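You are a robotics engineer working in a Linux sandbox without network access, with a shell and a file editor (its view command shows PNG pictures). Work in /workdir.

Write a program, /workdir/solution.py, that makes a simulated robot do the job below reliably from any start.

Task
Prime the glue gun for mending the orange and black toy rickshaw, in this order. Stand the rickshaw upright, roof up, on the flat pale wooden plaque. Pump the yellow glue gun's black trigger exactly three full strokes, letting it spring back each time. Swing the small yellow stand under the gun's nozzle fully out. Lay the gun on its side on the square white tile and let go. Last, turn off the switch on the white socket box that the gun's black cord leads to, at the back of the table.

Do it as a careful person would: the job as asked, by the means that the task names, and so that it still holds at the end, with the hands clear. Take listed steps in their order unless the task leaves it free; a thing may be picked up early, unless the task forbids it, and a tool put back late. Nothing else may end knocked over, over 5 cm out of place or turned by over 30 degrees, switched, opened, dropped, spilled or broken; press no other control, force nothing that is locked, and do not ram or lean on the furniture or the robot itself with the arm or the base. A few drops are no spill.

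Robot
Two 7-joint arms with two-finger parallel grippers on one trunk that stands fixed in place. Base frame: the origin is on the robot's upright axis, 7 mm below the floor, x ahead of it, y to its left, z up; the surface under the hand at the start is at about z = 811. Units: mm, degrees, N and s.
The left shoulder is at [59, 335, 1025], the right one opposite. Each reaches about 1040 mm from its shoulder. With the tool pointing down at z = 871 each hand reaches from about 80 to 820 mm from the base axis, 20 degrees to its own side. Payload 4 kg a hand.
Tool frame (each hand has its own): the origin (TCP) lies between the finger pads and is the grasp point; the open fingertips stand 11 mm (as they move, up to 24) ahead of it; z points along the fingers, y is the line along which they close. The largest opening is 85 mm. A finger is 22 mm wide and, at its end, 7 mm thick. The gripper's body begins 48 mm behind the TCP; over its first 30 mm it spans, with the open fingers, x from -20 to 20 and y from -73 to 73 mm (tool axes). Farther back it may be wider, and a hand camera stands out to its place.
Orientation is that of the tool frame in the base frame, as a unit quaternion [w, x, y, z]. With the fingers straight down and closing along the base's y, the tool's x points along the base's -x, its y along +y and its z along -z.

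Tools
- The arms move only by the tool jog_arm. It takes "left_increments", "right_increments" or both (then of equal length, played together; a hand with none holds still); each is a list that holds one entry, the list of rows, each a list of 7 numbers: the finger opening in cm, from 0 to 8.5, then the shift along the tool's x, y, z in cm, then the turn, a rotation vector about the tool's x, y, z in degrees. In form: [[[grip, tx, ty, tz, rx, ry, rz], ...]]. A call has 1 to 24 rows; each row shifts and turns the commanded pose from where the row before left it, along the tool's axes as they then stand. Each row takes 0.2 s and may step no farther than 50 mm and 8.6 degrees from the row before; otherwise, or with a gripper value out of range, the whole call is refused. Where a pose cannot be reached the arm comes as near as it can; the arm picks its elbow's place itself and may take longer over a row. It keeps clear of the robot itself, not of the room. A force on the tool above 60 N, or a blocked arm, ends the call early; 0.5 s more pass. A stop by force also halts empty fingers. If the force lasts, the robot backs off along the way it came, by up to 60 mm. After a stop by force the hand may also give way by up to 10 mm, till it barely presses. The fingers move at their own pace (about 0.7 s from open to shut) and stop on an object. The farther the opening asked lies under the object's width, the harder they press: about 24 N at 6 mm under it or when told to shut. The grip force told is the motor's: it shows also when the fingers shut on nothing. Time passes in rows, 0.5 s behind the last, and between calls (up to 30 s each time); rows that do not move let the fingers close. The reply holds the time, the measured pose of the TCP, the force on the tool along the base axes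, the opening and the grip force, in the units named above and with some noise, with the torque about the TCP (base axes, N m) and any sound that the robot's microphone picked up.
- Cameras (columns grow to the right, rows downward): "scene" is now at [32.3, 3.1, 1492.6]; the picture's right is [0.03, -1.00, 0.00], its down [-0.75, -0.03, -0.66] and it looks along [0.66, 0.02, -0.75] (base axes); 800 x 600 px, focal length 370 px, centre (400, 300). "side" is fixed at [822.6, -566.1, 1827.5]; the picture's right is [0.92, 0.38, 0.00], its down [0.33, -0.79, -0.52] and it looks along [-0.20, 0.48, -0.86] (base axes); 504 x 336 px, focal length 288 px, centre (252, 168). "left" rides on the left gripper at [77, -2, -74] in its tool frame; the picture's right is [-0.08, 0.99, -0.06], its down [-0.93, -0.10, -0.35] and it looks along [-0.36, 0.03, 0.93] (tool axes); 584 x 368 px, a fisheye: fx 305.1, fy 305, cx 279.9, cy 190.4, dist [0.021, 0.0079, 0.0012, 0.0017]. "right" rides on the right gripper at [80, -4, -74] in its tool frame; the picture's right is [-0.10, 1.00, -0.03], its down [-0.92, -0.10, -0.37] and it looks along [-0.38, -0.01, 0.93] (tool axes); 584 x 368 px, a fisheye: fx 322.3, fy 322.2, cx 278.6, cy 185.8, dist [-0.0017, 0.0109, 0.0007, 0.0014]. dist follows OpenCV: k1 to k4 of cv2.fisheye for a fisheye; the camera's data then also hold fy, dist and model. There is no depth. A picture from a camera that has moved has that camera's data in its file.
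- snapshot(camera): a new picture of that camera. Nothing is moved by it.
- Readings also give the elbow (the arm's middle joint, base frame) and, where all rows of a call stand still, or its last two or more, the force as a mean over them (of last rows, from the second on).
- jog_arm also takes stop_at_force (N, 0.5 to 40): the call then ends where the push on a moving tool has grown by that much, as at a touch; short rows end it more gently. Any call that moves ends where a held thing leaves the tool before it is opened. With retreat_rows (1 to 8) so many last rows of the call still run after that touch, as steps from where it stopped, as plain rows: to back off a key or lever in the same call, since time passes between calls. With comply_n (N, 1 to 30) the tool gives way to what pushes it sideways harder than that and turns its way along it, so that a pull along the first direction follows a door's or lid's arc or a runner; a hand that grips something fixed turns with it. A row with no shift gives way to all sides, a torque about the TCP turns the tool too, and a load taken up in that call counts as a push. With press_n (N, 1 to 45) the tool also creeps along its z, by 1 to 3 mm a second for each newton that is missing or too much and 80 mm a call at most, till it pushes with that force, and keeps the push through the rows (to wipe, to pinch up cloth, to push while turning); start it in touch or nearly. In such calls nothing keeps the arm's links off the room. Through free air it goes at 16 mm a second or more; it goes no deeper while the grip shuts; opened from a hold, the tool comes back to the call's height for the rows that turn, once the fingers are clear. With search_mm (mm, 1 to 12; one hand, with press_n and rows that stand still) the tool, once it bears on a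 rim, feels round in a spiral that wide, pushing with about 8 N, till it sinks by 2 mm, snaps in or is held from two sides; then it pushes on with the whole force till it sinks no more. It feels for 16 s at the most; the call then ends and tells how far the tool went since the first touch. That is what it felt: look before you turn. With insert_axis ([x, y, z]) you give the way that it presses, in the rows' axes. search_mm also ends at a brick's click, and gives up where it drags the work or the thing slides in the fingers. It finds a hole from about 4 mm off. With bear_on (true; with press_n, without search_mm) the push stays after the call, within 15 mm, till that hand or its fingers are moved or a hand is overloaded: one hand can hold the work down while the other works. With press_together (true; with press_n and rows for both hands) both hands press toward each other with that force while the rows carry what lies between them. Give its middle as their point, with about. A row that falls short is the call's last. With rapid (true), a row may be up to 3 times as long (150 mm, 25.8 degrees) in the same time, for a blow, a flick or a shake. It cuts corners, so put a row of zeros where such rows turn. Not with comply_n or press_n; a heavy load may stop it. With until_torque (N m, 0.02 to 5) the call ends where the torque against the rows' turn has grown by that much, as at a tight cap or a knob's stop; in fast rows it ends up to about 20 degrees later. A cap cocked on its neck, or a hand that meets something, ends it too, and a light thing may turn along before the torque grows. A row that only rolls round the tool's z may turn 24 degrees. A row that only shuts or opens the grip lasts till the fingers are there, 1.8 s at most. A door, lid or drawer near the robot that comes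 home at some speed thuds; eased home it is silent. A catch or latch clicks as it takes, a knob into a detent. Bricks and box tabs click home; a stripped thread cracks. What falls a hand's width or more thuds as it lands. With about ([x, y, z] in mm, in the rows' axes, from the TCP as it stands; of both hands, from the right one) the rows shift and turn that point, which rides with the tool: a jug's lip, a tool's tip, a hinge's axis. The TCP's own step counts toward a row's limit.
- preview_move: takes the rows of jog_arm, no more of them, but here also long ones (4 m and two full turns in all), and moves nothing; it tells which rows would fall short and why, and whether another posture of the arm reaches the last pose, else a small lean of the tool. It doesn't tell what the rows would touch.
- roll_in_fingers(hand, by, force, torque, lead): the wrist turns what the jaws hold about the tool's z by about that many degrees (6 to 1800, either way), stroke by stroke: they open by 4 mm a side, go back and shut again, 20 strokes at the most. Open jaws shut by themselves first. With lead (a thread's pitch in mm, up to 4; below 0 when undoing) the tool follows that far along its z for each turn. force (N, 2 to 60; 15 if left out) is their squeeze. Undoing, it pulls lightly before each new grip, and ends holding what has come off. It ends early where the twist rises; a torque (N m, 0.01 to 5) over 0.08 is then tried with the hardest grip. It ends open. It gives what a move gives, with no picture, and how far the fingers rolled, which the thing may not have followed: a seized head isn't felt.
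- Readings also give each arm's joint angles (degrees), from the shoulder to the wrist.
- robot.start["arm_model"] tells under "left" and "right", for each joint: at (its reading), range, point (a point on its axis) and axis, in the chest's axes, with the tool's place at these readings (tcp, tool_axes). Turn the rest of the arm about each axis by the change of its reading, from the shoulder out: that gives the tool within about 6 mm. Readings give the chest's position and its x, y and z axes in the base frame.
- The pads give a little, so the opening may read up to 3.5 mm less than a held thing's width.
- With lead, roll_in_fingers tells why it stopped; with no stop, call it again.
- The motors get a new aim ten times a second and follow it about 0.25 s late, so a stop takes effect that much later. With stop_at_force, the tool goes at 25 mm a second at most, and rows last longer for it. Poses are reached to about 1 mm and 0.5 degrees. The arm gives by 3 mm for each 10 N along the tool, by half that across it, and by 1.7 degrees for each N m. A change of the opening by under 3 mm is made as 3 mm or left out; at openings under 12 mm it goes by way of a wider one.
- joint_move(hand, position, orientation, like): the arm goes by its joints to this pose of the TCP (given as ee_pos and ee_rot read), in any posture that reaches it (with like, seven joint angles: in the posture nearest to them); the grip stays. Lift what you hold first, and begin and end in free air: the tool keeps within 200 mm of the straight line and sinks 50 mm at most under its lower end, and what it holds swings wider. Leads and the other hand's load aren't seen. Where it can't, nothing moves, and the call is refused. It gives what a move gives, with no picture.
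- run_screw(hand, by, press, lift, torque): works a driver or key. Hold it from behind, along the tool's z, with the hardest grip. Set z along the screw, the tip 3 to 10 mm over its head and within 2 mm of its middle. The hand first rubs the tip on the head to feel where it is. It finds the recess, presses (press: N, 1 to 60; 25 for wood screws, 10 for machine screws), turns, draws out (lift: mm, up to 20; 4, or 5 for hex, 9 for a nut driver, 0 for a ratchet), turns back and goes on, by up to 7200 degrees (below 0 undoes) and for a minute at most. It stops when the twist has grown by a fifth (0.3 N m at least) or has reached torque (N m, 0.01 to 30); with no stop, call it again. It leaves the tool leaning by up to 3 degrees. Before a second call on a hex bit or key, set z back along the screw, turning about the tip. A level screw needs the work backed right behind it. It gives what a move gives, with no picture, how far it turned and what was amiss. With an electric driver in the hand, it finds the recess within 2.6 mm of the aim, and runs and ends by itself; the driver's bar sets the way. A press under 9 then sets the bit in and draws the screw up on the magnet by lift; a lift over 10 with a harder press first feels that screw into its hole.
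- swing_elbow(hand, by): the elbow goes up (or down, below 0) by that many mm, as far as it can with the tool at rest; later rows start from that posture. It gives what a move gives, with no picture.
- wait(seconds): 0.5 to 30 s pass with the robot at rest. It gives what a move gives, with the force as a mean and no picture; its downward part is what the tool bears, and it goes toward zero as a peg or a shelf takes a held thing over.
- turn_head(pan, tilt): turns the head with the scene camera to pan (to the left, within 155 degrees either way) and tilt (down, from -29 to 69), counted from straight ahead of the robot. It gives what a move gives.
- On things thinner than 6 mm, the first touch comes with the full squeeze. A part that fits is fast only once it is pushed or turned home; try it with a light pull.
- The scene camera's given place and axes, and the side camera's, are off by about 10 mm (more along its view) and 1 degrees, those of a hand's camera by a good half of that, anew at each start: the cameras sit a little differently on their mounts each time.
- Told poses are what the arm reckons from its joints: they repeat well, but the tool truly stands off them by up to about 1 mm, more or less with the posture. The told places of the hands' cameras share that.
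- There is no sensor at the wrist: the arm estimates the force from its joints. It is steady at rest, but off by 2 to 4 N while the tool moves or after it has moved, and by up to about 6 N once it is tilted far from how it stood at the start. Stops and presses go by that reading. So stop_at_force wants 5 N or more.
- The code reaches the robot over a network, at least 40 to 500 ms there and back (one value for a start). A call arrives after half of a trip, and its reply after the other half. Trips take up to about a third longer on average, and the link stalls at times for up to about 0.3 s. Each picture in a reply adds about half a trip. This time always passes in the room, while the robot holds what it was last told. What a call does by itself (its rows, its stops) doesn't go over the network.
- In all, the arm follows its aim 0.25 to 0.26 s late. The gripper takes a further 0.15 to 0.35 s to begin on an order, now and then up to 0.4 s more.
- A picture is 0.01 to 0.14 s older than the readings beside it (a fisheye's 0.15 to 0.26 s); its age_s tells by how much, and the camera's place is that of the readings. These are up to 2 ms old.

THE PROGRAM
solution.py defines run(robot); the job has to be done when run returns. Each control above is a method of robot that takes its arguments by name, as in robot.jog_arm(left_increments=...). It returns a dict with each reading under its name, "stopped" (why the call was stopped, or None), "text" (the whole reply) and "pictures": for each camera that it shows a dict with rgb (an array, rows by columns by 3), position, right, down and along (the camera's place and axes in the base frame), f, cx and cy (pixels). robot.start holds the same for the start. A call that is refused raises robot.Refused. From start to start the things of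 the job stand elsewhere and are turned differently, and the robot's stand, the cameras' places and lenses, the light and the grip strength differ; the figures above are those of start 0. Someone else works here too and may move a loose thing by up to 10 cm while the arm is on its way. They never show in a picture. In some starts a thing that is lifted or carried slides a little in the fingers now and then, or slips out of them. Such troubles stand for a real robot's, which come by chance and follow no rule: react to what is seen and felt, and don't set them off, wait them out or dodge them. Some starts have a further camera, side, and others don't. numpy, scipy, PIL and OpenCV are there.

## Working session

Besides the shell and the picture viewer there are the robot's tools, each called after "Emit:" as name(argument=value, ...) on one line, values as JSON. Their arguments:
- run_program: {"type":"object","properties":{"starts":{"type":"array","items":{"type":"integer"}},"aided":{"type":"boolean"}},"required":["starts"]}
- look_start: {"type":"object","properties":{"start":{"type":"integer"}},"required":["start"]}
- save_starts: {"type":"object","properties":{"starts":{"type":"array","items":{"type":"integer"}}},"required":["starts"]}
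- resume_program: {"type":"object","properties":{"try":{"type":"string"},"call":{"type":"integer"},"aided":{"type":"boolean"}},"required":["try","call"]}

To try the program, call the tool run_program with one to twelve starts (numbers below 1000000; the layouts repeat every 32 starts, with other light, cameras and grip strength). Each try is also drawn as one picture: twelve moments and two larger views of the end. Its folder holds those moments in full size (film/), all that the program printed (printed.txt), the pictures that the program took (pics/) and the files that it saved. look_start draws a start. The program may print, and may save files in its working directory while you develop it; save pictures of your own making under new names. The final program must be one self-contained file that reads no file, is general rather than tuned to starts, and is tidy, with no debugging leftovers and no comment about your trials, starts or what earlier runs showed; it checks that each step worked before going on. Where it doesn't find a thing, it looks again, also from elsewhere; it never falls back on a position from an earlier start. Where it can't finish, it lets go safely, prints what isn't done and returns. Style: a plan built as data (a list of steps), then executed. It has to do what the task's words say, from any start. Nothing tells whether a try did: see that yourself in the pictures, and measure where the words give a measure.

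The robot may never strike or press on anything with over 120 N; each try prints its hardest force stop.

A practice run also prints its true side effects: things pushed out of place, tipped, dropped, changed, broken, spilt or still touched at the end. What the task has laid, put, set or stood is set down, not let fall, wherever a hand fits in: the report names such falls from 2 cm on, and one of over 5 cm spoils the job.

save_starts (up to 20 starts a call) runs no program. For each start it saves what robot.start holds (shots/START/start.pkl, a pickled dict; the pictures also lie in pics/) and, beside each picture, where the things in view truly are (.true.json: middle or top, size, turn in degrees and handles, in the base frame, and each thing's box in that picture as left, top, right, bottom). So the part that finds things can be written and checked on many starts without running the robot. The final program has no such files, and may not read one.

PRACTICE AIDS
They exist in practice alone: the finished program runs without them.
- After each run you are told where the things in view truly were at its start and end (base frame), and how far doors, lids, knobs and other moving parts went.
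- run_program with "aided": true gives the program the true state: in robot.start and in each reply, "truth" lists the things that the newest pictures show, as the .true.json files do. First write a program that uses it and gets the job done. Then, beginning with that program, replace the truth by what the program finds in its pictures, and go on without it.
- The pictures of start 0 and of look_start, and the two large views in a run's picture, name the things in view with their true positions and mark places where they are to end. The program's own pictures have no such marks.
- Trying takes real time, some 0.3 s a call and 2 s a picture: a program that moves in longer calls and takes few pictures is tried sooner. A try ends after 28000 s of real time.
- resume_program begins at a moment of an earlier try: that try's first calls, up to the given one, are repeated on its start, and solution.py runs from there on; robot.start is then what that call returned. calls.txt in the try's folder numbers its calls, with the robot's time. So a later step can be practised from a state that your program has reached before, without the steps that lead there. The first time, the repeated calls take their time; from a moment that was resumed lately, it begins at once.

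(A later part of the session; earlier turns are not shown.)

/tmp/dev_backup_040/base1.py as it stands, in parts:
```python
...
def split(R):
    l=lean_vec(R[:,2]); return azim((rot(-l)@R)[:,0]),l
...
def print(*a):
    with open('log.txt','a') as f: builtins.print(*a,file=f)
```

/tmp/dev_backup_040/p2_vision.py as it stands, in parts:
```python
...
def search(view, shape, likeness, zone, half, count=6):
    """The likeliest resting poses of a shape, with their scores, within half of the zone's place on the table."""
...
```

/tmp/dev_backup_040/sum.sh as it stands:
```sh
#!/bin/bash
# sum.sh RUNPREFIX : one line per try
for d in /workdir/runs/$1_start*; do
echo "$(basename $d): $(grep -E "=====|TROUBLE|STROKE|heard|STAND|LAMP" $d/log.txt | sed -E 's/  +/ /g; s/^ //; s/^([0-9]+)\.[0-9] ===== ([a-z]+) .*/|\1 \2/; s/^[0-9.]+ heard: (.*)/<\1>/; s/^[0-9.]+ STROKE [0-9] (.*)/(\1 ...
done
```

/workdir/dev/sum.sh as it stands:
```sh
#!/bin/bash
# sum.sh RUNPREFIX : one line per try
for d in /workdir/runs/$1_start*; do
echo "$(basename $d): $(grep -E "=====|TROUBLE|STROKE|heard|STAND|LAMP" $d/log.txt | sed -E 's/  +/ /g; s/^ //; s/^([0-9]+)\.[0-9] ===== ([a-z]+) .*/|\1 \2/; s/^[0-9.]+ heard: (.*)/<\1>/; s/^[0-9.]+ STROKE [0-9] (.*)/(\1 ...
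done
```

Emit:
run_program(starts=[104,106,105,108,115,109,96,97,100,102,103,107])

```text
start 104: the program ran to its end; ended at 364 s after 161 calls; force stops 0; side effects: none; picture: runs/042_start104/film.png
truly, at the start (base frame, mm): toy rickshaw middle [928.0, 282.0, 775.0], turned 173.0 degrees; wooden plaque middle [696.0, 343.0, 752.0], turned -4.0 degrees; glue gun trigger middle [848.0, -1.0, 766.0], slid to -0.0 (shut 0.0, open 14.0); glue gun middle [870.0, 2.0, 767.0], turned -31.0 degrees; ceramic tile middle [527.0, 53.0, 749.0], turned 116.0 degrees; socket switch middle [806.0, -524.0, 795.0], turned to 10.0 degrees (shut -10.0, open 10.0); clay pot middle [616.0, -275.0, 779.0], turned -129.0 degrees; glue gun cord middle [651.0, -163.0, 752.0]; front axle middle [667.0, -183.0, 758.0], turned to 0.0 degrees (shut 0.0, open 360.0); toy truck middle [682.0, -155.0, 770.0], turned -117.0 degrees; rear axle middle [697.0, -124.0, 758.0], turned to 0.0 degrees (shut 0.0, open 360.0)
truly, at the end (base frame, mm): toy rickshaw middle [697.0, 344.0, 787.0], turned 176.0 degrees; wooden plaque middle [696.0, 343.0, 752.0], turned -4.0 degrees; glue gun trigger middle [538.0, 59.0, 766.0], slid to -0.0 (shut 0.0, open 14.0); glue gun stand middle [474.0, 42.0, 766.0], turned to 80.0 degrees (shut 0.0, open 80.0); glue gun middle [530.0, 39.0, 765.0], turned -150.0 degrees; ceramic tile middle [528.0, 56.0, 749.0], turned 116.0 degrees; socket switch middle [805.0, -523.0, 795.0], turned to -10.0 degrees (shut -10.0, open 10.0); gift card middle [503.0, -622.0, 806.0], its own corners [[507.0, -550.0, 805.0], [437.0, -652.0, 805.0], [498.0, -694.0, 805.0], [568.0, -592.0, 805.0]], 100% lying open
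truly, parts that move: glue gun trigger slides from 0 (shut) to 14 (open) mm: -0 at the start, -0 to 13.7 on the way, -0 at the end; socket switch turns from -10 (shut) to 10 (open) degrees: 10 at the start, -10 to 10 on the way, -10 at the end; front axle turns from 0 (shut) to 360 (open) degrees: 0 at the start, 0 to 0 on the way, 0 at the end; rear axle turns from 0 (shut) to 360 (open) degrees: 0 at the start, 0 to 0 on the way, 0 at the end; glue gun stand turns from 0 (shut) to 80 (open) degrees: 0 at the start, 0 to 80 on the way, 80 at the end; spray bottle trigger turns from 0 (shut) to 20 (open) degrees: -0 at the start, -0 to -0 on the way, -0 at the end
lay the glue gun on the tile: the left hand stopped on its way: stopped in row 7 (left hand): the arm was blocked (hand on the other arm); the commanded pose is now the measured one
All steps done.

start 106: the program ran to its end; ended at 369 s after 189 calls; force stops 0; side effects: none; picture: runs/042_start106/film.png
truly, at the start (base frame, mm): toy rickshaw middle [959.0, 329.0, 838.0], turned -81.0 degrees; wooden plaque middle [829.0, 427.0, 813.0], turned 5.0 degrees; glue gun trigger middle [859.0, 10.0, 828.0], slid to -0.0 (shut 0.0, open 15.0); glue gun stand middle [922.0, -43.0, 838.0], turned to 0.0 degrees (shut 0.0, open 80.0); glue gun middle [882.0, 14.0, 829.0], turned -31.0 degrees; ceramic tile middle [551.0, 159.0, 810.0], turned 109.0 degrees; socket switch middle [817.0, -551.0, 859.0], turned to 10.0 degrees (shut -10.0, open 10.0); clay pot middle [611.0, -285.0, 842.0], turned -128.0 degrees; front axle middle [666.0, -186.0, 819.0], turned to 0.0 degrees (shut 0.0, open 360.0); glue gun cord middle [661.0, -190.0, 813.0]; toy truck middle [681.0, -155.0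, 832.0], turned -116.0 degrees; rear axle middle [697.0, -122.0, 819.0], turned to 0.0 degrees (shut 0.0, open 360.0)
truly, at the end (base frame, mm): toy rickshaw middle [830.0, 430.0, 850.0], turned 6.0 degrees; wooden plaque middle [829.0, 427.0, 813.0], turned 5.0 degrees; glue gun trigger middle [565.0, 163.0, 827.0], slid to -0.0 (shut 0.0, open 15.0); glue gun stand middle [501.0, 133.0, 827.0], turned to 80.0 degrees (shut 0.0, open 80.0); glue gun middle [560.0, 140.0, 826.0], turned -140.0 degrees; ceramic tile middle [553.0, 164.0, 810.0], turned 109.0 degrees; socket switch middle [816.0, -551.0, 859.0], turned to -10.0 degrees (shut -10.0, open 10.0); gift card middle [491.0, -658.0, 871.0], its own corners [[496.0, -581.0, 869.0], [421.0, -691.0, 869.0], [487.0, -736.0, 869.0], [561.0, -626.0, 869.0]], 100% lying open
truly, parts that move: glue gun trigger slides from 0 (shut) to 15 (open) mm: -0 at the start, -0 to 14.7 on the way, -0 at the end; glue gun stand turns from 0 (shut) to 80 (open) degrees: 0 at the start, 0 to 80 on the way, 80 at the end; socket switch turns from -10 (shut) to 10 (open) degrees: 10 at the start, -10 to 10 on the way, -10 at the end; front axle turns from 0 (shut) to 360 (open) degrees: 0 at the start, 0 to 0 on the way, 0 at the end; rear axle turns from 0 (shut) to 360 (open) degrees: 0 at the start, 0 to 0 on the way, 0 at the end; spray bottle trigger turns from 0 (shut) to 20 (open) degrees: -0 at the start, -0 to -0 on the way, -0 at the end
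All steps done.

start 105: the program ran to its end; ended at 304 s after 154 calls; force stops 0; side effects: none; picture: runs/042_start105/film.png
truly, at the start (base frame, mm): toy rickshaw middle [526.0, 336.0, 739.0], turned -34.0 degrees; wooden plaque middle [444.0, 536.0, 717.0], turned 123.0 degrees; glue gun trigger middle [618.0, 146.0, 730.0], slid to -0.0 (shut 0.0, open 13.0); glue gun stand middle [691.0, 152.0, 739.0], turned to 0.0 degrees (shut 0.0, open 80.0); glue gun middle [630.0, 163.0, 732.0], turned 13.0 degrees; ceramic tile middle [375.0, -81.0, 714.0], turned 55.0 degrees; socket switch middle [942.0, -240.0, 758.0], turned to 10.0 degrees (shut -10.0, open 10.0); toy wheel middle [487.0, 335.0, 719.0], turned -42.0 degrees; toy wheel middle [685.0, 352.0, 714.0], turned -59.0 degrees; toy wheel middle [676.0, 335.0, 714.0], turned -84.0 degrees; newspaper middle [729.0, 427.0, 711.0], its own corners [[603.0, 579.0, 732.0], [606.0, 259.0, 717.0], [863.0, 268.0, 711.0], [852.0, 595.0, 715.0]], 100% lying open; toy wheel middle [697.0, 337.0, 714.0], turned -34.0 degrees; rear axle middle [597.0, -40.0, 722.0], turned to 0.0 degrees (shut 0.0, open 360.0); toy truck middle [607.0, -71.0, 734.0], turned -72.0 degrees; front axle middle [617.0, -100.0, 722.0], turned to 0.0 degrees (shut 0.0, open 360.0); red paint jar middle [687.0, 236.0, 729.0], turned -112.0 degrees
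truly, at the end (base frame, mm): toy rickshaw middle [443.0, 537.0, 750.0], turned -56.0 degrees; wooden plaque middle [444.0, 536.0, 717.0], turned 123.0 degrees; glue gun trigger middle [378.0, -74.0, 730.0], slid to -0.0 (shut 0.0, open 13.0); glue gun stand middle [347.0, -129.0, 730.0], turned to 80.0 degrees (shut 0.0, open 80.0); glue gun middle [386.0, -93.0, 729.0], turned -105.0 degrees; ceramic tile middle [375.0, -81.0, 714.0], turned 55.0 degrees; socket switch middle [941.0, -240.0, 758.0], turned to -10.0 degrees (shut -10.0, open 10.0); toy wheel middle [407.0, 551.0, 730.0], turned -66.0 degrees
truly, parts that move: glue gun trigger slides from 0 (shut) to 13 (open) mm: -0 at the start, -0 to 13.1 on the way, -0 at the end; glue gun stand turns from 0 (shut) to 80 (open) degrees: 0 at the start, 0 to 80 on the way, 80 at the end; socket switch turns from -10 (shut) to 10 (open) degrees: 10 at the start, -10 to 10 on the way, -10 at the end; rear axle turns from 0 (shut) to 360 (open) degrees: 0 at the start, 0 to 0 on the way, 0 at the end; front axle turns from 0 (shut) to 360 (open) degrees: 0 at the start, 0 to 0 on the way, 0 at the end; spray bottle trigger turns from 0 (shut) to 20 (open) degrees: -0 at the start, -0 to -0 on the way, -0 at the end
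All steps done.

start 108: the program ran to its end; ended at 296 s after 158 calls; force stops 0; side effects: none; picture: runs/042_start108/film.png
truly, at the start (base frame, mm): toy rickshaw middle [463.0, 517.0, 736.0], turned -99.0 degrees; wooden plaque middle [319.0, 190.0, 713.0], turned -117.0 degrees; glue gun trigger middle [570.0, 38.0, 727.0], slid to -0.0 (shut 0.0, open 13.0); glue gun stand middle [643.0, 35.0, 735.0], turned to 0.0 degrees (shut 0.0, open 80.0); glue gun middle [584.0, 53.0, 728.0], turned 7.0 degrees; ceramic tile middle [316.0, -13.0, 711.0], turned -147.0 degrees; socket switch middle [845.0, -374.0, 754.0], turned to 10.0 degrees (shut -10.0, open 10.0); toy truck middle [536.0, -173.0, 731.0], turned -78.0 degrees; front axle middle [543.0, -203.0, 719.0], turned to 0.0 degrees (shut 0.0, open 360.0); clay pot middle [559.0, -301.0, 740.0], turned -90.0 degrees; rear axle middle [530.0, -141.0, 719.0], turned to 0.0 degrees (shut 0.0, open 360.0); glue gun cord middle [526.0, -204.0, 714.0]; toy wheel middle [647.0, 216.0, 710.0], turned -90.0 degrees; toy wheel middle [658.0, 231.0, 711.0], turned -65.0 degrees; red paint jar middle [648.0, 118.0, 725.0], turned -118.0 degrees; toy wheel middle [668.0, 215.0, 711.0], turned -41.0 degrees
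truly, at the end (base frame, mm): toy rickshaw middle [319.0, 191.0, 747.0], turned -118.0 degrees; wooden plaque middle [319.0, 190.0, 713.0], turned -117.0 degrees; glue gun trigger middle [327.0, -10.0, 729.0], slid to -0.0 (shut 0.0, open 13.0); glue gun stand middle [313.0, -70.0, 728.0], turned to 80.0 degrees (shut 0.0, open 80.0); glue gun middle [341.0, -25.0, 729.0], turned -89.0 degrees; ceramic tile middle [314.0, -12.0, 711.0], turned -141.0 degrees; socket switch middle [844.0, -374.0, 754.0], turned to -10.0 degrees (shut -10.0, open 10.0)
truly, parts that move: glue gun trigger slides from 0 (shut) to 13 (open) mm: -0 at the start, -0 to 12.9 on the way, -0 at the end; glue gun stand turns from 0 (shut) to 80 (open) degrees: 0 at the start, 0 to 80 on the way, 80 at the end; socket switch turns from -10 (shut) to 10 (open) degrees: 10 at the start, -10 to 10 on the way, -10 at the end; front axle turns from 0 (shut) to 360 (open) degrees: 0 at the start, 0 to 0 on the way, 0 at the end; rear axle turns from 0 (shut) to 360 (open) degrees: 0 at the start, 0 to 0 on the way, 0 at the end; steel box lid turns from 0 (shut) to 105 (open) degrees: -0 at the start, -0 to -0 on the way, -0 at the end; spray bottle trigger turns from 0 (shut) to 20 (open) degrees: -0 at the start, -0 to -0 on the way, -0 at the end
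All steps done.

start 115: the program ran to its end; ended at 414 s after 196 calls; force stops 0; side effects: none; picture: runs/042_start115/film.png
truly, at the start (base frame, mm): toy rickshaw middle [505.0, 366.0, 806.0], turned 137.0 degrees; wooden plaque middle [366.0, 356.0, 782.0], turned 78.0 degrees; glue gun trigger middle [658.0, 161.0, 796.0], slid to -0.0 (shut 0.0, open 14.0); glue gun stand middle [739.0, 155.0, 806.0], turned to 0.0 degrees (shut 0.0, open 80.0); glue gun middle [675.0, 177.0, 798.0], turned 5.0 degrees; ceramic tile middle [376.0, 189.0, 779.0], turned 43.0 degrees; socket switch middle [947.0, -309.0, 827.0], turned to 10.0 degrees (shut -10.0, open 10.0); toy truck middle [612.0, -73.0, 801.0], turned -80.0 degrees; rear axle middle [606.0, -37.0, 788.0], turned to 0.0 degrees (shut 0.0, open 360.0); front axle middle [617.0, -106.0, 788.0], turned to 0.0 degrees (shut 0.0, open 360.0); glue gun cord middle [615.0, -113.0, 782.0]; clay pot middle [631.0, -216.0, 811.0], turned -92.0 degrees; red paint jar middle [748.0, 247.0, 795.0], turned -120.0 degrees; yellow paint jar middle [739.0, 216.0, 795.0], turned -152.0 degrees; toy wheel middle [752.0, 357.0, 778.0], turned -92.0 degrees
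truly, at the end (base frame, mm): toy rickshaw middle [368.0, 359.0, 819.0], turned 77.0 degrees; wooden plaque middle [366.0, 356.0, 782.0], turned 78.0 degrees; glue gun trigger middle [383.0, 197.0, 799.0], slid to -0.0 (shut 0.0, open 14.0); glue gun stand middle [341.0, 142.0, 798.0], turned to 80.0 degrees (shut 0.0, open 80.0); glue gun middle [390.0, 174.0, 799.0], turned -113.0 degrees; ceramic tile middle [376.0, 193.0, 779.0], turned 43.0 degrees; socket switch middle [946.0, -309.0, 827.0], turned to -10.0 degrees (shut -10.0, open 10.0); toy wheel middle [384.0, 320.0, 797.0], turned 52.0 degrees
truly, parts that move: glue gun trigger slides from 0 (shut) to 14 (open) mm: -0 at the start, -0 to 14.4 on the way, -0 at the end; glue gun stand turns from 0 (shut) to 80 (open) degrees: 0 at the start, 0 to 80 on the way, 80 at the end; socket switch turns from -10 (shut) to 10 (open) degrees: 10 at the start, -10 to 10 on the way, -10 at the end; rear axle turns from 0 (shut) to 360 (open) degrees: 0 at the start, 0 to 0 on the way, 0 at the end; front axle turns from 0 (shut) to 360 (open) degrees: 0 at the start, 0 to 0 on the way, 0 at the end; spray bottle trigger turns from 0 (shut) to 20 (open) degrees: -0 at the start, -0 to -0 on the way, -0 at the end
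All steps done.

start 109: the program ran to its end; ended at 297 s after 149 calls; force stops 0; side effects: none; picture: runs/042_start109/film.png
truly, at the start (base frame, mm): toy rickshaw middle [533.0, 347.0, 852.0], turned -160.0 degrees; wooden plaque middle [289.0, 631.0, 826.0], turned -96.0 degrees; glue gun trigger middle [611.0, 110.0, 841.0], slid to -0.0 (shut 0.0, open 15.0); glue gun stand middle [695.0, 111.0, 851.0], turned to 0.0 degrees (shut 0.0, open 80.0); glue gun middle [627.0, 128.0, 843.0], turned 10.0 degrees; ceramic tile middle [270.0, -111.0, 823.0], turned -14.0 degrees; socket switch middle [953.0, -352.0, 873.0], turned to 10.0 degrees (shut -10.0, open 10.0); rear axle middle [574.0, -100.0, 832.0], turned to 0.0 degrees (shut 0.0, open 360.0); toy truck middle [584.0, -137.0, 846.0], turned -75.0 degrees; front axle middle [593.0, -170.0, 832.0], turned to 0.0 degrees (shut 0.0, open 360.0); glue gun cord middle [608.0, -181.0, 826.0]; clay pot middle [617.0, -283.0, 856.0], turned -87.0 degrees; clay saucer middle [719.0, 90.0, 826.0], turned -87.0 degrees; yellow paint jar middle [690.0, 174.0, 840.0], turned -147.0 degrees; red paint jar middle [697.0, 208.0, 840.0], turned -115.0 degrees; blue paint jar middle [724.0, 181.0, 840.0], turned -157.0 degrees
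truly, at the end (base frame, mm): toy rickshaw middle [288.0, 626.0, 864.0], turned -97.0 degrees; wooden plaque middle [290.0, 631.0, 826.0], turned -96.0 degrees; glue gun trigger middle [279.0, -100.0, 841.0], slid to -0.0 (shut 0.0, open 15.0); glue gun stand middle [242.0, -162.0, 841.0], turned to 80.0 degrees (shut 0.0, open 80.0); glue gun middle [288.0, -122.0, 840.0], turned -106.0 degrees; ceramic tile middle [268.0, -112.0, 823.0], turned -15.0 degrees; socket switch middle [952.0, -352.0, 873.0], turned to -10.0 degrees (shut -10.0, open 10.0)
truly, parts that move: glue gun trigger slides from 0 (shut) to 15 (open) mm: -0 at the start, -0 to 15 on the way, -0 at the end; glue gun stand turns from 0 (shut) to 80 (open) degrees: 0 at the start, 0 to 80 on the way, 80 at the end; socket switch turns from -10 (shut) to 10 (open) degrees: 10 at the start, -10 to 10 on the way, -10 at the end; rear axle turns from 0 (shut) to 360 (open) degrees: 0 at the start, 0 to 0 on the way, 0 at the end; front axle turns from 0 (shut) to 360 (open) degrees: 0 at the start, 0 to 0 on the way, 0 at the end; spray bottle trigger turns from 0 (shut) to 20 (open) degrees: -0 at the start, -0 to -0 on the way, -0 at the end
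All steps done.

start 96: the program ran to its end; ended at 285 s after 149 calls; force stops 0; side effects: none; picture: runs/042_start96/film.png
truly, at the start (base frame, mm): toy rickshaw middle [488.0, 342.0, 843.0], turned -59.0 degrees; wooden plaque middle [352.0, 324.0, 817.0], turned 94.0 degrees; glue gun trigger middle [606.0, 36.0, 833.0], slid to -0.0 (shut 0.0, open 15.0); glue gun stand middle [689.0, 42.0, 843.0], turned to 0.0 degrees (shut 0.0, open 80.0); glue gun middle [620.0, 55.0, 834.0], turned 14.0 degrees; ceramic tile middle [315.0, -137.0, 815.0], turned -40.0 degrees; socket switch middle [973.0, -398.0, 864.0], turned to 10.0 degrees (shut -10.0, open 10.0); rear axle middle [583.0, -174.0, 824.0], turned to 0.0 degrees (shut 0.0, open 360.0); toy truck middle [595.0, -209.0, 838.0], turned -72.0 degrees; toy wheel middle [448.0, 360.0, 820.0], turned -69.0 degrees; front axle middle [606.0, -242.0, 824.0], turned to 0.0 degrees (shut 0.0, open 360.0); glue gun cord middle [621.0, -250.0, 818.0]; toy wheel middle [670.0, 249.0, 814.0], turned -84.0 degrees; toy wheel middle [681.0, 268.0, 814.0], turned -59.0 degrees; clay pot middle [637.0, -352.0, 847.0], turned -84.0 degrees; toy wheel middle [695.0, 251.0, 814.0], turned -34.0 degrees
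truly, at the end (base frame, mm): toy rickshaw middle [351.0, 325.0, 856.0], turned -87.0 degrees; wooden plaque middle [352.0, 324.0, 817.0], turned 94.0 degrees; glue gun trigger middle [320.0, -127.0, 832.0], slid to -0.0 (shut 0.0, open 15.0); glue gun stand middle [285.0, -189.0, 832.0], turned to 80.0 degrees (shut 0.0, open 80.0); glue gun middle [330.0, -149.0, 831.0], turned -105.0 degrees; ceramic tile middle [313.0, -137.0, 815.0], turned -41.0 degrees; socket switch middle [971.0, -398.0, 864.0], turned to -10.0 degrees (shut -10.0, open 10.0); toy wheel middle [324.0, 359.0, 833.0], turned -117.0 degrees; sponge middle [462.0, 675.0, 828.0]
truly, parts that move: glue gun trigger slides from 0 (shut) to 15 (open) mm: -0 at the start, -0 to 14.8 on the way, -0 at the end; glue gun stand turns from 0 (shut) to 80 (open) degrees: 0 at the start, 0 to 80 on the way, 80 at the end; socket switch turns from -10 (shut) to 10 (open) degrees: 10 at the start, -10 to 10 on the way, -10 at the end; rear axle turns from 0 (shut) to 360 (open) degrees: 0 at the start, 0 to 0 on the way, 0 at the end; front axle turns from 0 (shut) to 360 (open) degrees: 0 at the start, 0 to 0 on the way, 0 at the end; spray bottle trigger turns from 0 (shut) to 20 (open) degrees: -0 at the start, -0 to -0 on the way, -0 at the end
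All steps done.

start 97: the program ran to its end; ended at 290 s after 152 calls; force stops 0; side effects: none; picture: runs/042_start97/film.png
truly, at the start (base frame, mm): toy rickshaw middle [497.0, 202.0, 822.0], turned -17.0 degrees; wooden plaque middle [254.0, 268.0, 797.0], turned -2.0 degrees; glue gun trigger middle [592.0, -7.0, 812.0], slid to -0.0 (shut 0.0, open 15.0); glue gun stand middle [674.0, -15.0, 822.0], turned to 0.0 degrees (shut 0.0, open 80.0); glue gun middle [609.0, 9.0, 814.0], turned 4.0 degrees; ceramic tile middle [274.0, 74.0, 794.0], turned 96.0 degrees; socket switch middle [874.0, -495.0, 844.0], turned to 10.0 degrees (shut -10.0, open 10.0); toy wheel middle [456.0, 188.0, 800.0], turned -26.0 degrees; toy truck middle [538.0, -245.0, 817.0], turned -82.0 degrees; rear axle middle [533.0, -208.0, 803.0], turned to 0.0 degrees (shut 0.0, open 360.0); front axle middle [543.0, -278.0, 803.0], turned to 0.0 degrees (shut 0.0, open 360.0); glue gun cord middle [550.0, -285.0, 797.0]; red paint jar middle [686.0, 78.0, 811.0], turned -122.0 degrees; clay pot middle [555.0, -391.0, 827.0], turned -94.0 degrees; yellow paint jar middle [675.0, 46.0, 811.0], turned -154.0 degrees; toy wheel middle [692.0, 190.0, 794.0], turned -94.0 degrees
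truly, at the end (base frame, mm): toy rickshaw middle [255.0, 270.0, 835.0], turned -138.0 degrees; wooden plaque middle [254.0, 268.0, 797.0], turned -2.0 degrees; glue gun trigger middle [279.0, 83.0, 812.0], slid to -0.0 (shut 0.0, open 15.0); glue gun stand middle [246.0, 21.0, 812.0], turned to 80.0 degrees (shut 0.0, open 80.0); glue gun middle [289.0, 62.0, 812.0], turned -104.0 degrees; ceramic tile middle [274.0, 76.0, 794.0], turned 96.0 degrees; socket switch middle [873.0, -495.0, 844.0], turned to -10.0 degrees (shut -10.0, open 10.0); clay pot middle [555.0, -391.0, 827.0], turned -94.0 degrees; front axle middle [543.0, -278.0, 803.0], turned to 0.0 degrees (shut 0.0, open 360.0)
truly, parts that move: glue gun trigger slides from 0 (shut) to 15 (open) mm: -0 at the start, -0 to 14.7 on the way, -0 at the end; glue gun stand turns from 0 (shut) to 80 (open) degrees: 0 at the start, 0 to 80 on the way, 80 at the end; socket switch turns from -10 (shut) to 10 (open) degrees: 10 at the start, -10 to 10 on the way, -10 at the end; rear axle turns from 0 (shut) to 360 (open) degrees: 0 at the start, 0 to 0 on the way, 0 at the end; front axle turns from 0 (shut) to 360 (open) degrees: 0 at the start, 0 to 0 on the way, 0 at the end; spray bottle trigger turns from 0 (shut) to 20 (open) degrees: -0 at the start, -0 to -0 on the way, -0 at the end
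All steps done.

start 100: the program ran to its end; ended at 294 s after 151 calls; force stops 0; side effects: none; picture: runs/042_start100/film.png
truly, at the start (base frame, mm): toy rickshaw middle [558.0, 476.0, 762.0], turned 89.0 degrees; wooden plaque middle [346.0, 307.0, 739.0], turned 89.0 degrees; glue gun trigger middle [632.0, -6.0, 753.0], slid to -0.0 (shut 0.0, open 14.0); glue gun stand middle [708.0, -17.0, 762.0], turned to 0.0 degrees (shut 0.0, open 80.0); glue gun middle [649.0, 8.0, 754.0], turned 1.0 degrees; ceramic tile middle [326.0, -189.0, 736.0], turned -173.0 degrees; socket switch middle [874.0, -469.0, 782.0], turned to 10.0 degrees (shut -10.0, open 10.0); toy truck middle [573.0, -224.0, 757.0], turned -84.0 degrees; glue gun cord middle [554.0, -249.0, 739.0]; front axle middle [576.0, -255.0, 744.0], turned to 0.0 degrees (shut 0.0, open 360.0); clay pot middle [582.0, -360.0, 766.0], turned -96.0 degrees; rear axle middle [570.0, -189.0, 744.0], turned to 0.0 degrees (shut 0.0, open 360.0); toy wheel middle [734.0, 173.0, 736.0], turned -96.0 degrees; toy wheel middle [747.0, 188.0, 736.0], turned -71.0 degrees; red paint jar middle [723.0, 70.0, 751.0], turned -124.0 degrees; toy wheel middle [756.0, 170.0, 736.0], turned -46.0 degrees
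truly, at the end (base frame, mm): toy rickshaw middle [346.0, 308.0, 774.0], turned -91.0 degrees; wooden plaque middle [346.0, 307.0, 739.0], turned 89.0 degrees; glue gun trigger middle [332.0, -181.0, 753.0], slid to -0.0 (shut 0.0, open 14.0); glue gun stand middle [287.0, -229.0, 753.0], turned to 80.0 degrees (shut 0.0, open 80.0); glue gun middle [336.0, -203.0, 752.0], turned -119.0 degrees; ceramic tile middle [322.0, -189.0, 736.0], turned -172.0 degrees; socket switch middle [873.0, -469.0, 782.0], turned to -10.0 degrees (shut -10.0, open 10.0)
truly, parts that move: glue gun trigger slides from 0 (shut) to 14 (open) mm: -0 at the start, -0 to 13.6 on the way, -0 at the end; glue gun stand turns from 0 (shut) to 80 (open) degrees: 0 at the start, 0 to 80 on the way, 80 at the end; socket switch turns from -10 (shut) to 10 (open) degrees: 10 at the start, -10 to 10 on the way, -10 at the end; front axle turns from 0 (shut) to 360 (open) degrees: 0 at the start, 0 to 0 on the way, 0 at the end; rear axle turns from 0 (shut) to 360 (open) degrees: 0 at the start, 0 to 0 on the way, 0 at the end; spray bottle trigger turns from 0 (shut) to 20 (open) degrees: -0 at the start, -0 to -0 on the way, -0 at the end
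All steps done.

start 102: the program ran to its end; ended at 284 s after 163 calls; force stops 0; side effects: none; picture: runs/042_start102/film.png
truly, at the start (base frame, mm): toy rickshaw middle [520.0, 412.0, 854.0], turned 114.0 degrees; wooden plaque middle [318.0, 564.0, 828.0], turned 139.0 degrees; glue gun trigger middle [605.0, 159.0, 844.0], slid to -0.0 (shut 0.0, open 15.0); glue gun stand middle [689.0, 162.0, 854.0], turned to 0.0 degrees (shut 0.0, open 80.0); glue gun middle [620.0, 177.0, 846.0], turned 11.0 degrees; ceramic tile middle [352.0, 252.0, 826.0], turned -40.0 degrees; socket switch middle [959.0, -294.0, 876.0], turned to 10.0 degrees (shut -10.0, open 10.0); rear axle middle [574.0, -52.0, 835.0], turned to 0.0 degrees (shut 0.0, open 360.0); toy truck middle [584.0, -89.0, 849.0], turned -74.0 degrees; front axle middle [594.0, -122.0, 835.0], turned to 0.0 degrees (shut 0.0, open 360.0); glue gun cord middle [597.0, -127.0, 829.0]; toy wheel middle [679.0, 372.0, 825.0], turned -86.0 degrees; toy wheel middle [690.0, 390.0, 825.0], turned -61.0 degrees; clay pot middle [621.0, -235.0, 859.0], turned -86.0 degrees; toy wheel middle [703.0, 373.0, 825.0], turned -36.0 degrees; newspaper middle [742.0, 475.0, 823.0], its own corners [[606.0, 652.0, 847.0], [596.0, 288.0, 829.0], [889.0, 288.0, 822.0], [890.0, 661.0, 827.0]], 100% lying open
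truly, at the end (base frame, mm): toy rickshaw middle [317.0, 567.0, 867.0], turned 137.0 degrees; wooden plaque middle [318.0, 564.0, 828.0], turned 139.0 degrees; glue gun trigger middle [362.0, 262.0, 844.0], slid to -0.0 (shut 0.0, open 15.0); glue gun stand middle [334.0, 196.0, 844.0], turned to 80.0 degrees (shut 0.0, open 80.0); glue gun middle [374.0, 242.0, 842.0], turned -99.0 degrees; ceramic tile middle [351.0, 255.0, 826.0], turned -40.0 degrees; socket switch middle [957.0, -294.0, 876.0], turned to -10.0 degrees (shut -10.0, open 10.0)
truly, parts that move: glue gun trigger slides from 0 (shut) to 15 (open) mm: -0 at the start, -0 to 15 on the way, -0 at the end; glue gun stand turns from 0 (shut) to 80 (open) degrees: 0 at the start, 0 to 80 on the way, 80 at the end; socket switch turns from -10 (shut) to 10 (open) degrees: 10 at the start, -10 to 10 on the way, -10 at the end; rear axle turns from 0 (shut) to 360 (open) degrees: 0 at the start, 0 to 0 on the way, 0 at the end; front axle turns from 0 (shut) to 360 (open) degrees: 0 at the start, 0 to 0 on the way, 0 at the end; spray bottle trigger turns from 0 (shut) to 20 (open) degrees: -0 at the start, -0 to -0 on the way, -0 at the end
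All steps done.

start 103: the program ran to its end; ended at 356 s after 155 calls; force stops 0; side effects: none; picture: runs/042_start103/film.png
truly, at the start (base frame, mm): toy rickshaw middle [577.0, 361.0, 754.0], turned -70.0 degrees; wooden plaque middle [344.0, 249.0, 730.0], turned 32.0 degrees; glue gun trigger middle [598.0, -5.0, 744.0], slid to -0.0 (shut 0.0, open 13.0); glue gun stand middle [673.0, -12.0, 753.0], turned to 0.0 degrees (shut 0.0, open 80.0); glue gun middle [614.0, 10.0, 746.0], turned 3.0 degrees; ceramic tile middle [309.0, -8.0, 728.0], turned 79.0 degrees; socket switch middle [854.0, -449.0, 773.0], turned to 10.0 degrees (shut -10.0, open 10.0); toy wheel middle [690.0, 174.0, 728.0], turned -94.0 degrees; red paint jar middle [684.0, 73.0, 743.0], turned -122.0 degrees; toy wheel middle [703.0, 189.0, 728.0], turned -69.0 degrees; yellow paint jar middle [675.0, 44.0, 743.0], turned -154.0 degrees; toy wheel middle [712.0, 172.0, 728.0], turned -44.0 degrees; toy wheel middle [545.0, 383.0, 733.0], turned -76.0 degrees; orange paint jar middle [716.0, 75.0, 743.0], turned -129.0 degrees; blue paint jar middle [706.0, 46.0, 743.0], turned -164.0 degrees; toy truck middle [549.0, -221.0, 749.0], turned -82.0 degrees
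truly, at the end (base frame, mm): toy rickshaw middle [345.0, 250.0, 765.0], turned -133.0 degrees; wooden plaque middle [344.0, 249.0, 730.0], turned 32.0 degrees; glue gun trigger middle [315.0, -3.0, 747.0], slid to -0.0 (shut 0.0, open 13.0); glue gun stand middle [281.0, -57.0, 746.0], turned to 80.0 degrees (shut 0.0, open 80.0); glue gun middle [323.0, -23.0, 747.0], turned -108.0 degrees; ceramic tile middle [308.0, -6.0, 728.0], turned 80.0 degrees; socket switch middle [853.0, -449.0, 773.0], turned to -10.0 degrees (shut -10.0, open 10.0)
truly, parts that move: glue gun trigger slides from 0 (shut) to 13 (open) mm: -0 at the start, -0 to 13.4 on the way, -0 at the end; glue gun stand turns from 0 (shut) to 80 (open) degrees: 0 at the start, 0 to 80 on the way, 80 at the end; socket switch turns from -10 (shut) to 10 (open) degrees: 10 at the start, -10 to 10 on the way, -10 at the end; rear axle turns from 0 (shut) to 360 (open) degrees: 0 at the start, 0 to 0 on the way, 0 at the end; front axle turns from 0 (shut) to 360 (open) degrees: 0 at the start, 0 to 0 on the way, 0 at the end; spray bottle trigger turns from 0 (shut) to 20 (open) degrees: -0 at the start, -0 to -0 on the way, -0 at the end
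All steps done.

start 107: the program ran to its end; ended at 294 s after 150 calls; force stops 0; side effects: none; picture: runs/042_start107/film.png
truly, at the start (base frame, mm): toy rickshaw middle [506.0, 430.0, 743.0], turned 89.0 degrees; wooden plaque middle [369.0, 543.0, 720.0], turned -87.0 degrees; glue gun trigger middle [605.0, 93.0, 734.0], slid to -0.0 (shut 0.0, open 13.0); glue gun stand middle [679.0, 96.0, 743.0], turned to 0.0 degrees (shut 0.0, open 80.0); glue gun middle [618.0, 109.0, 735.0], turned 12.0 degrees; ceramic tile middle [309.0, 71.0, 718.0], turned -170.0 degrees; socket switch middle [921.0, -305.0, 762.0], turned to 10.0 degrees (shut -10.0, open 10.0); toy truck middle [588.0, -126.0, 738.0], turned -73.0 degrees; rear axle middle [579.0, -94.0, 726.0], turned to 0.0 degrees (shut 0.0, open 360.0); front axle middle [597.0, -156.0, 726.0], turned to 0.0 degrees (shut 0.0, open 360.0); glue gun cord middle [615.0, -166.0, 720.0]; clay pot middle [622.0, -255.0, 747.0], turned -85.0 degrees; clay saucer middle [701.0, 78.0, 720.0], turned -85.0 degrees; yellow paint jar middle [673.0, 151.0, 732.0], turned -145.0 degrees; bead bowl middle [853.0, -113.0, 734.0], turned -85.0 degrees; blue paint jar middle [703.0, 159.0, 732.0], turned -155.0 degrees
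truly, at the end (base frame, mm): toy rickshaw middle [369.0, 543.0, 754.0], turned 92.0 degrees; wooden plaque middle [369.0, 543.0, 720.0], turned -87.0 degrees; glue gun trigger middle [318.0, 79.0, 734.0], slid to -0.0 (shut 0.0, open 13.0); glue gun stand middle [301.0, 17.0, 734.0], turned to 80.0 degrees (shut 0.0, open 80.0); glue gun middle [331.0, 62.0, 733.0], turned -91.0 degrees; ceramic tile middle [305.0, 71.0, 718.0], turned -169.0 degrees; socket switch middle [919.0, -305.0, 762.0], turned to -10.0 degrees (shut -10.0, open 10.0)
truly, parts that move: glue gun trigger slides from 0 (shut) to 13 (open) mm: -0 at the start, -0 to 13.2 on the way, -0 at the end; glue gun stand turns from 0 (shut) to 80 (open) degrees: 0 at the start, 0 to 80 on the way, 80 at the end; socket switch turns from -10 (shut) to 10 (open) degrees: 10 at the start, -10 to 10 on the way, -10 at the end; rear axle turns from 0 (shut) to 360 (open) degrees: 0 at the start, 0 to 0 on the way, 0 at the end; front axle turns from 0 (shut) to 360 (open) degrees: 0 at the start, 0 to 0 on the way, 0 at the end; spray bottle trigger turns from 0 (shut) to 20 (open) degrees: -0 at the start, -0 to -0 on the way, -0 at the end
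All steps done.
```

```bash
cd /workdir && bash dev/sum.sh 042; awk '/===== lay/{f=1} /===== turn/{f=0} f' runs/042_start104/log.txt | cut -c1-220
```

```text
042_start100: |0 find |81 stand |110 draw |139 pump <click> (0.77 88.8) <click> (0.37 89.5) <click> (0.77 89.4) |182 swing 58.0 <click> 137.0 |218 lay |257 turn <click> L 0.6 0.82 
042_start102: |0 find |75 stand |99 draw |120 pump <click> (0.31 89.9) <click> (0.31 89.6) <click> (-0.19 88.1) |161 swing 56.0 <click> 136.0 |195 lay |254 turn <click> L 0.53 0.73 
042_start103: |0 find |89 stand |120 draw |152 pump <click> (0.32 62.5) <click> (0.62 63.0) <click> (0.32 62.0) |204 swing 56.0 <click> 136.0 |248 lay |306 turn <click> L 0.6 0.81 
042_start104: |0 find |95 stand |125 draw |158 pump <click> (0.0 42.0) <click> (0.4 39.2) <click> (0.0 42.8) |211 swing 61.0 <click> 135.0 |258 lay 296.9 TROUBLE the arm was blocked (hand on the other arm); the command |310 lay |310 turn <click> L 0.55 0.73 
042_start105: |0 find |78 stand |103 draw |133 pump <click> (0.75 84.3) <click> (0.35 84.4) <click> (0.35 82.5) |178 swing 58.0 <click> 136.0 |217 lay |254 turn <click> L 0.59 0.8 
042_start106: |0 find |88 stand |162 draw |190 pump <click> (0.43 94.3) <click> (0.03 93.6) <click> (0.03 94.5) |234 swing 59.0 <click> 133.0 |269 lay |337 turn <click> L 0.57 0.75 
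042_start107: |0 find |82 stand |105 draw |131 pump <click> (0.54 46.5) <click> (0.04 41.6) <click> (0.04 46.2) |174 swing 59.0 <click> 133.0 |212 lay |248 turn <click> L 0.51 0.73 
042_start108: |0 find |83 stand |107 draw |135 pump <click> (-0.11 62.4) <click> (-0.11 62.9) <click> (-0.11 61.6) |175 swing 67.0 <click> 133.0 |209 lay |243 turn <click> L 0.58 0.78 
042_start109: |0 find |74 stand |102 draw |129 pump <click> (0.69 56.0) <click> (-0.41 55.6) <click> (0.69 56.2) |177 swing 58.0 <click> 136.0 |214 lay |251 turn <click> L 0.59 0.81 
042_start115: |0 find |85 stand |112 draw |148 pump <click> (2.33 23.5) <click> (2.33 23.8) <click> (2.33 23.6) |280 swing 58.0 <click> 138.0 |332 lay |373 turn <click> L 0.53 0.73 
042_start96: |0 find |74 stand |98 draw |123 pump <click> (0.09 75.2) <click> (-0.21 74.2) <click> (0.09 75.6) |167 swing 61.0 <click> 128.0 |204 lay |238 turn <click> L 0.59 0.81 
042_start97: |0 find |74 stand |97 draw |130 pump <click> (0.12 86.2) <click> (0.12 85.4) <click> (0.12 86.5) |172 swing 58.0 <click> 137.0 |207 lay |246 turn <click> L 0.59 0.8 
 258.5 ===== lay the glue gun on the tile
 264.5   mv r [ 298. -460. 1129.] h 30 l 10 err 2.2 0.3 F [ 0.5 -0.1 -0.9] w 85.0 0.0 q [-43, -14, -10, 103, -3, 80, 63] 
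 269.0   mv l [722.  63. 793.] h -47 l 0 err 0.4 0.4 F [ 0.9 -0.8 -0.1] w 35.1 49.0 q [16, 76, -38, 23, 37, 85, 17] 
 269.0   view 38 left
 269.0   view 39 scene
 269.0 FOLLOW glue gun 0.96 [667.1  43.2 782.6] yaw -152.4 tilt 3.9
 276.2   mv r [517. -50. 890.] h -92 l 32 err 2.6 0.0 F [-2.5 -2.3 -1.3] w 50.3 0.1 q [-3, 38, -27, 99, -23, 37, -92] 
 277.4   mv r [514. -51. 888.] h -92 l 32 err 1.0 0.0 F [-1.2 -1.2 -1.1] w 50.3 0.0 q [-3, 38, -27, 100, -23, 37, -92] 
 277.4   view 40 right
 277.4 FOLLOW tile 1.0 [526.7  54.9 747.8] yaw 25.4 tilt 0.1
 280.2   mv r [516.  10. 793.] h -93 l 32 err 0.9 0.5 F [-1.  -1.9 -1.1] w 0.0 39.3 q [4, 50, -27, 99, -22, 22, -93] 
 283.4   mv r [518.  18. 778.] h -92 l 32 err 5.7 0.2 F [-1.8 -4.3  6.7] w 0.0 39.2 q [5, 52, -27, 98, -23, 22, -92] 
 284.7   mv r [519.  19. 778.] h -92 l 32 err 4.1 0.3 F [-2.8 -4.9 11.6] w 0.0 39.0 q [5, 53, -27, 97, -23, 22, -92] 
 288.6   mv l [581.  60. 792.] h -46 l 4 err 1.4 0.3 F [ 1.2 -0.2 -1.7] w 35.1 48.8 q [12, 59, -38, 71, 40, 64, -8] 
 289.9   mv l [581.  60. 784.] h -46 l 4 err 0.5 0.0 F [ 0.3  0.9 -2. ] w 35.1 48.6 q [12, 59, -37, 72, 40, 64, -9] 
 292.6   mv l [581.  60. 780.] h -46 l 4 err 4.9 0.6 F [ 0.2  0.7 -1.5] w 35.1 49.1 q [12, 60, -38, 71, 41, 64, -9] stopped in row 9 (left hand): the force on the tool changed by as much as was asked; the commanded pose 
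 294.5   mv l [584.  64. 780.] h -46 l 4 err 5.0 0.6 F [4.6 4.9 0.8] w 54.2 0.1 q [11, 60, -38, 71, 42, 64, -9] 
 296.9   mv l [560.  69. 806.] h -45 l 12 err 106.3 9.6 F [ 0.7  1.4 -4.3] w 55.4 0.1 q [14, 62, -38, 63, 37, 79, -6] stopped in row 7 (left hand): the arm was blocked (hand on the other arm); the commanded pose is now t
 296.9 TROUBLE the left hand stopped on its way: stopped in row 7 (left hand): the arm was blocked (hand on the other arm); the commanded pose is now the measured one
 298.2   mv r [516.  20. 794.] h -91 l 33 err 2.4 0.3 F [-3.  -1.5  1.1] w 0.0 39.3 q [4, 51, -30, 101, -23, 18, -90] 
 300.2   mv r [511. -23. 860.] h -91 l 33 err 1.2 0.2 F [-3.3 -1.4 -2.8] w 0.0 39.7 q [-2, 41, -30, 103, -24, 27, -90] 
 305.9   mv r [ 309. -442. 1121.] h 25 l 9 err 0.9 0.1 F [-0.6  0.2 -2.2] w 85.0 0.1 q [-45, -12, -14, 104, -5, 80, 56] 
 307.2   mv r [ 300. -460. 1130.] h 30 l 10 err 0.6 0.1 F [ 1.7  0.6 -1. ] w 85.0 0.1 q [-44, -13, -12, 103, -3, 80, 63] 
 309.0   mv l [560.  68. 808.] h -45 l 11 err 0.1 0.1 F [ 0.8  1.6 -0.7] w 80.0 0.1 q [14, 61, -39, 63, 36, 78, -6] 
 310.9   mv l [570.  57. 887.] h -45 l 11 err 0.9 0.4 F [1.2 1.6 0.7] w 80.0 0.1 q [16, 58, -39, 54, 34, 89, -2] 
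 310.9 ===== lay the glue gun on the tile
 310.9   view 41 left
 310.9   view 42 scene
 310.9 FOLLOW glue gun 0.89 [529.1  41.2 764.3] yaw -150.6 tilt 2.3
 310.9 FOLLOW tile 1.0 [528.3  56.8 747.6] yaw 25.7 tilt 0.1
 310.9   view 43 left
 310.9   view 44 scene
 310.9 FOLLOW glue gun 0.89 [529.2  41.1 764.1] yaw -150.5 tilt 2.6
 310.9 FOLLOW tile 1.0 [528.1  56.8 747.3] yaw 25.7 tilt 0.1
```

```bash
cd /workdir && grep -c -- "->" runs/04[012]_start*/log.txt | tr '\n' ' '; echo; python3 - <<'E'
import re,glob,numpy as np
for d in sorted(glob.glob('runs/04[012]_start*')):
    L=open(d+'/log.txt').read().split('\n')
    out=[]
    for name in ('rickshaw','glue gun'):
        P=[]
        for l in L:
            if ('SEEK '+name in l or 'FOLLOW '+name in l or (name=='glue gun' and 'SURVEY' in l)):
                m=re.search(r'\[\s*([-\d.]+)\s+([-\d.]+)\s+([-\d.]+)\s*\]',l)
                P.append(np.array(list(map(float,m.groups()))))
        out.append([round(float(np.linalg.norm(P[i][:2]-P[0][:2])),1) for i in (1,2)])
    print(d[5:],out)
E
awk '/===== pump/{f=1} /===== swing/{f=0} f' runs/042_start115/log.txt | grep -v view | cut -c1-150 | head -40
```

```text
runs/040_start22/log.txt:0 runs/040_start23/log.txt:0 runs/040_start24/log.txt:0 runs/040_start25/log.txt:1 runs/040_start26/log.txt:0 runs/041_start27/log.txt:0 runs/041_start28/log.txt:0 runs/041_start29/log.txt:0 runs/041_start30/log.txt:0 runs/041_start31/log.txt:0 runs/042_start100/log.txt:0 runs/042_start102/log.txt:0 runs/042_start103/log.txt:0 runs/042_start104/log.txt:0 runs/042_start105/log.txt:0 runs/042_start106/log.txt:0 runs/042_start107/log.txt:0 runs/042_start108/log.txt:0 runs/042_start109/log.txt:1 runs/042_start115/log.txt:0 runs/042_start96/log.txt:0 runs/042_start97/log.txt:0 
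040_start22 [[0.1, 0.2], [1.0, 1.9]]
040_start23 [[0.9, 1.8], [1.1, 1.5]]
040_start24 [[2.7, 3.2], [1.0, 1.4]]
040_start25 [[2.1, 3.5], [0.6, 1.0]]
040_start26 [[0.2, 0.1], [1.2, 2.0]]
041_start27 [[0.7, 1.5], [0.9, 1.7]]
041_start28 [[1.8, 2.7], [0.7, 2.0]]
041_start29 [[0.5, 1.0], [0.9, 0.4]]
041_start30 [[1.0, 0.9], [1.1, 4.1]]
041_start31 [[0.3, 0.3], [1.3, 1.9]]
042_start100 [[0.7, 0.9], [0.1, 1.8]]
042_start102 [[2.6, 2.7], [0.9, 1.3]]
042_start103 [[0.6, 0.6], [1.6, 2.3]]
042_start104 [[1.0, 1.4], [0.1, 0.4]]
042_start105 [[0.6, 0.7], [0.7, 1.8]]
042_start106 [[0.4, 1.0], [0.1, 1.4]]
042_start107 [[0.7, 0.7], [0.6, 2.0]]
042_start108 [[1.5, 1.8], [1.6, 2.6]]
042_start109 [[2.6, 2.8], [0.3, 0.9]]
042_start115 [[1.7, 2.6], [1.3, 2.7]]
042_start96 [[0.7, 0.7], [0.7, 2.4]]
042_start97 [[0.4, 0.5], [0.7, 1.6]]
 148.3 ===== pump the trigger three full strokes
 153.9   mv l [579. 157. 929.] h -84 l 2 err 0.9 0.2 F [-0.5 -0.8 -0.1] w 83.6 0.0 q [0, 41, -34, 77, 24, 67, 48] 
 153.9 FOLLOW glue gun 0.95 [621.7 172.  791.9] yaw 6.1 tilt 2.0
 157.0   mv l [584. 155. 850.] h -84 l 2 err 0.6 0.3 F [-1.  -0.1  0.6] w 83.6 0.0 q [0, 47, -32, 81, 26, 58, 46] 
 157.0 FOLLOW glue gun 0.94 [621.1 172.6 792.3] yaw 6.0 tilt 1.6
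 161.1   mv l [586. 154. 799.] h -84 l 2 err 0.7 0.3 F [ 0.4 -0.1 -0.1] w 83.6 0.0 q [2, 51, -29, 83, 28, 51, 44] 
 162.3   mv l [584. 155. 799.] h -84 l 1 err 0.4 0.2 F [ 0.2 -0.9 -0.2] w 83.6 0.1 q [2, 51, -29, 83, 29, 52, 44] 
 164.4   mv l [584. 155. 800.] h -84 l 2 err 0.5 0.4 F [-0.4 -0.8 -0.4] w 66.9 24.9 q [3, 50, -29, 83, 29, 52, 44] 
 168.4       heard: click
 168.4   mv l [578. 155. 802.] h -84 l 2 err 1.0 0.2 F [-0.6 -0.3 -3. ] w 62.3 23.3 q [3, 50, -29, 85, 29, 52, 44] 
 172.5   mv l [577. 154. 804.] h -84 l 2 err 0.6 0.5 F [-0.1 -0.7 -3.3] w 62.3 23.5 q [2, 50, -29, 85, 28, 52, 44] 
 172.5 STROKE 0 2.33 23.5
 176.8   mv l [537. 173. 805.] h -150 l 1 err 0.8 0.2 F [-0.2 -0.6 -0.5] w 62.3 23.6 q [-8, 52, -46, 91, 43, 56, 97] 
 181.8   mv r [566.  47. 906.] h -60 l 22 err 0.8 0.2 F [-0.1  3.7  1.1] w 67.3 0.1 q [14, 55, -30, 55, 2, 73, -93] 
 181.8 FOLLOW glue gun 0.91 [570.8 140.7 795. ] yaw -61.3 tilt 1.2
 184.4   mv r [551.  70. 845.] h -62 l 22 err 0.8 0.4 F [ 0.   2.8 -0.1] w 67.3 0.0 q [17, 58, -28, 60, 2, 65, -95] 
 187.5   mv r [545.  83. 807.] h -61 l 21 err 0.7 0.2 F [0.2 3.  0.8] w 67.3 0.0 q [19, 61, -27, 61, 2, 60, -95] 
 189.6   mv r [544.  82. 807.] h -61 l 21 err 0.5 0.0 F [1.3 2.8 0.7] w 42.2 28.8 q [19, 61, -27, 61, 2, 60, -95] 
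 191.5   mv l [536. 176. 805.] h -150 l 1 err 4.5 0.0 F [-0.5 -0.6  0.4] w 60.8 25.5 q [-9, 52, -46, 92, 43, 56, 97] stopped in row 5 (left hand): the
 193.2   mv l [532. 180. 806.] h -149 l 1 err 1.9 0.4 F [ 2.6 -4.2 -1.8] w 60.4 23.2 q [-9, 51, -46, 93, 43, 55, 97] 
 195.3   mv l [529. 183. 806.] h -149 l 0 err 2.6 0.6 F [ 3.9 -7.9 -2.6] w 60.0 28.9 q [-10, 51, -46, 94, 43, 54, 97] 
 196.6   mv l [536. 175. 805.] h -150 l 1 err 6.7 0.9 F [-4.2  3.5  2.3] w 60.0 28.6 q [-8, 52, -46, 92, 43, 56, 97] 
 198.4   mv r [543.  85. 807.] h -61 l 21 err 1.6 0.6 F [ 0.3  2.8 -0.5] w 67.3 0.1 q [19, 61, -27, 62, 2, 60, -95] 
 200.5   mv r [564.  50. 909.] h -61 l 21 err 0.5 0.0 F [ 0.1  2.2 -0.8] w 67.3 0.0 q [16, 54, -27, 55, 0, 74, -94] 
 202.2   mv l [541. 167. 807.] h -151 l 1 err 0.6 0.2 F [-0.2  0.2 -0.6] w 84.0 0.1 q [-8, 53, -47, 90, 42, 57, 100] 
 204.1 FOLLOW glue gun 0.91 [574.4 141.8 787.7] yaw -61.2 tilt 7.4
 206.0   mv l [545. 169. 799.] h -151 l 7 err 0.4 0.2 F [-0.5  0.8 -1.4] w 84.0 0.1 q [-7, 57, -47, 82, 39, 66, 105] 
 208.0   mv l [545. 169. 801.] h -151 l 7 err 1.3 0.0 F [-0.8  0.8  3.1] w 68.0 22.6 q [-7, 57, -47, 82, 39, 66, 105] 
 212.0       heard: click
 212.0   mv l [542. 175. 802.] h -151 l 8 err 1.6 0.3 F [-0.2  1.  -0.7] w 62.7 24.1 q [-8, 57, -48, 83, 39, 66, 105] 
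 216.1   mv l [542. 174. 804.] h -151 l 7 err 0.7 0.4 F [-0.6  0.1 -3. ] w 62.3 23.8 q [-8, 56, -47, 83, 39, 65, 104] 
 216.1 STROKE 1 2.33 23.8
 217.8   mv l [537. 172. 804.] h -150 l 0 err 0.6 0.3 F [ 0.2  0.7 -1.2] w 62.3 23.3 q [-8, 51, -46, 92, 43, 55, 97] 
 219.0   mv r [566.  46. 906.] h -60 l 22 err 0.7 0.4 F [ 0.1  3.1 -0.3] w 67.3 0.2 q [15, 54, -27, 56, 0, 73, -92] 
 219.0 FOLLOW glue gun 0.91 [571.4 140.5 795.3] yaw -60.5 tilt 2.2
 221.7   mv r [554.  70. 846.] h -61 l 21 err 0.2 0.5 F [-0.5  3.8 -0.6] w 67.3 0.1 q [18, 59, -27, 57, 2, 68, -94] 
 224.6   mv r [546.  83. 808.] h -61 l 21 err 0.4 0.2 F [-0.2  3.5  1.1] w 67.3 0.0 q [20, 61, -26, 59, 2, 63, -95] 
 226.6   mv r [546.  83. 809.] h -61 l 21 err 0.4 0.2 F [-0.2  3.3  1.2] w 42.2 28.3 q [20, 61, -26, 59, 2, 63, -95] 
 228.8   mv l [534. 176. 805.] h -150 l 0 err 3.4 0.3 F [ 1.9 -4.3 -1.4] w 60.8 24.8 q [-8, 51, -46, 94, 43, 54, 97] 
 231.0   mv l [532. 178. 805.] h -149 l 1 err 1.0 0.4 F [ 3.5 -6.7 -3.4] w 60.0 29.2 q [-9, 51, -46, 94, 43, 54, 96] 
```

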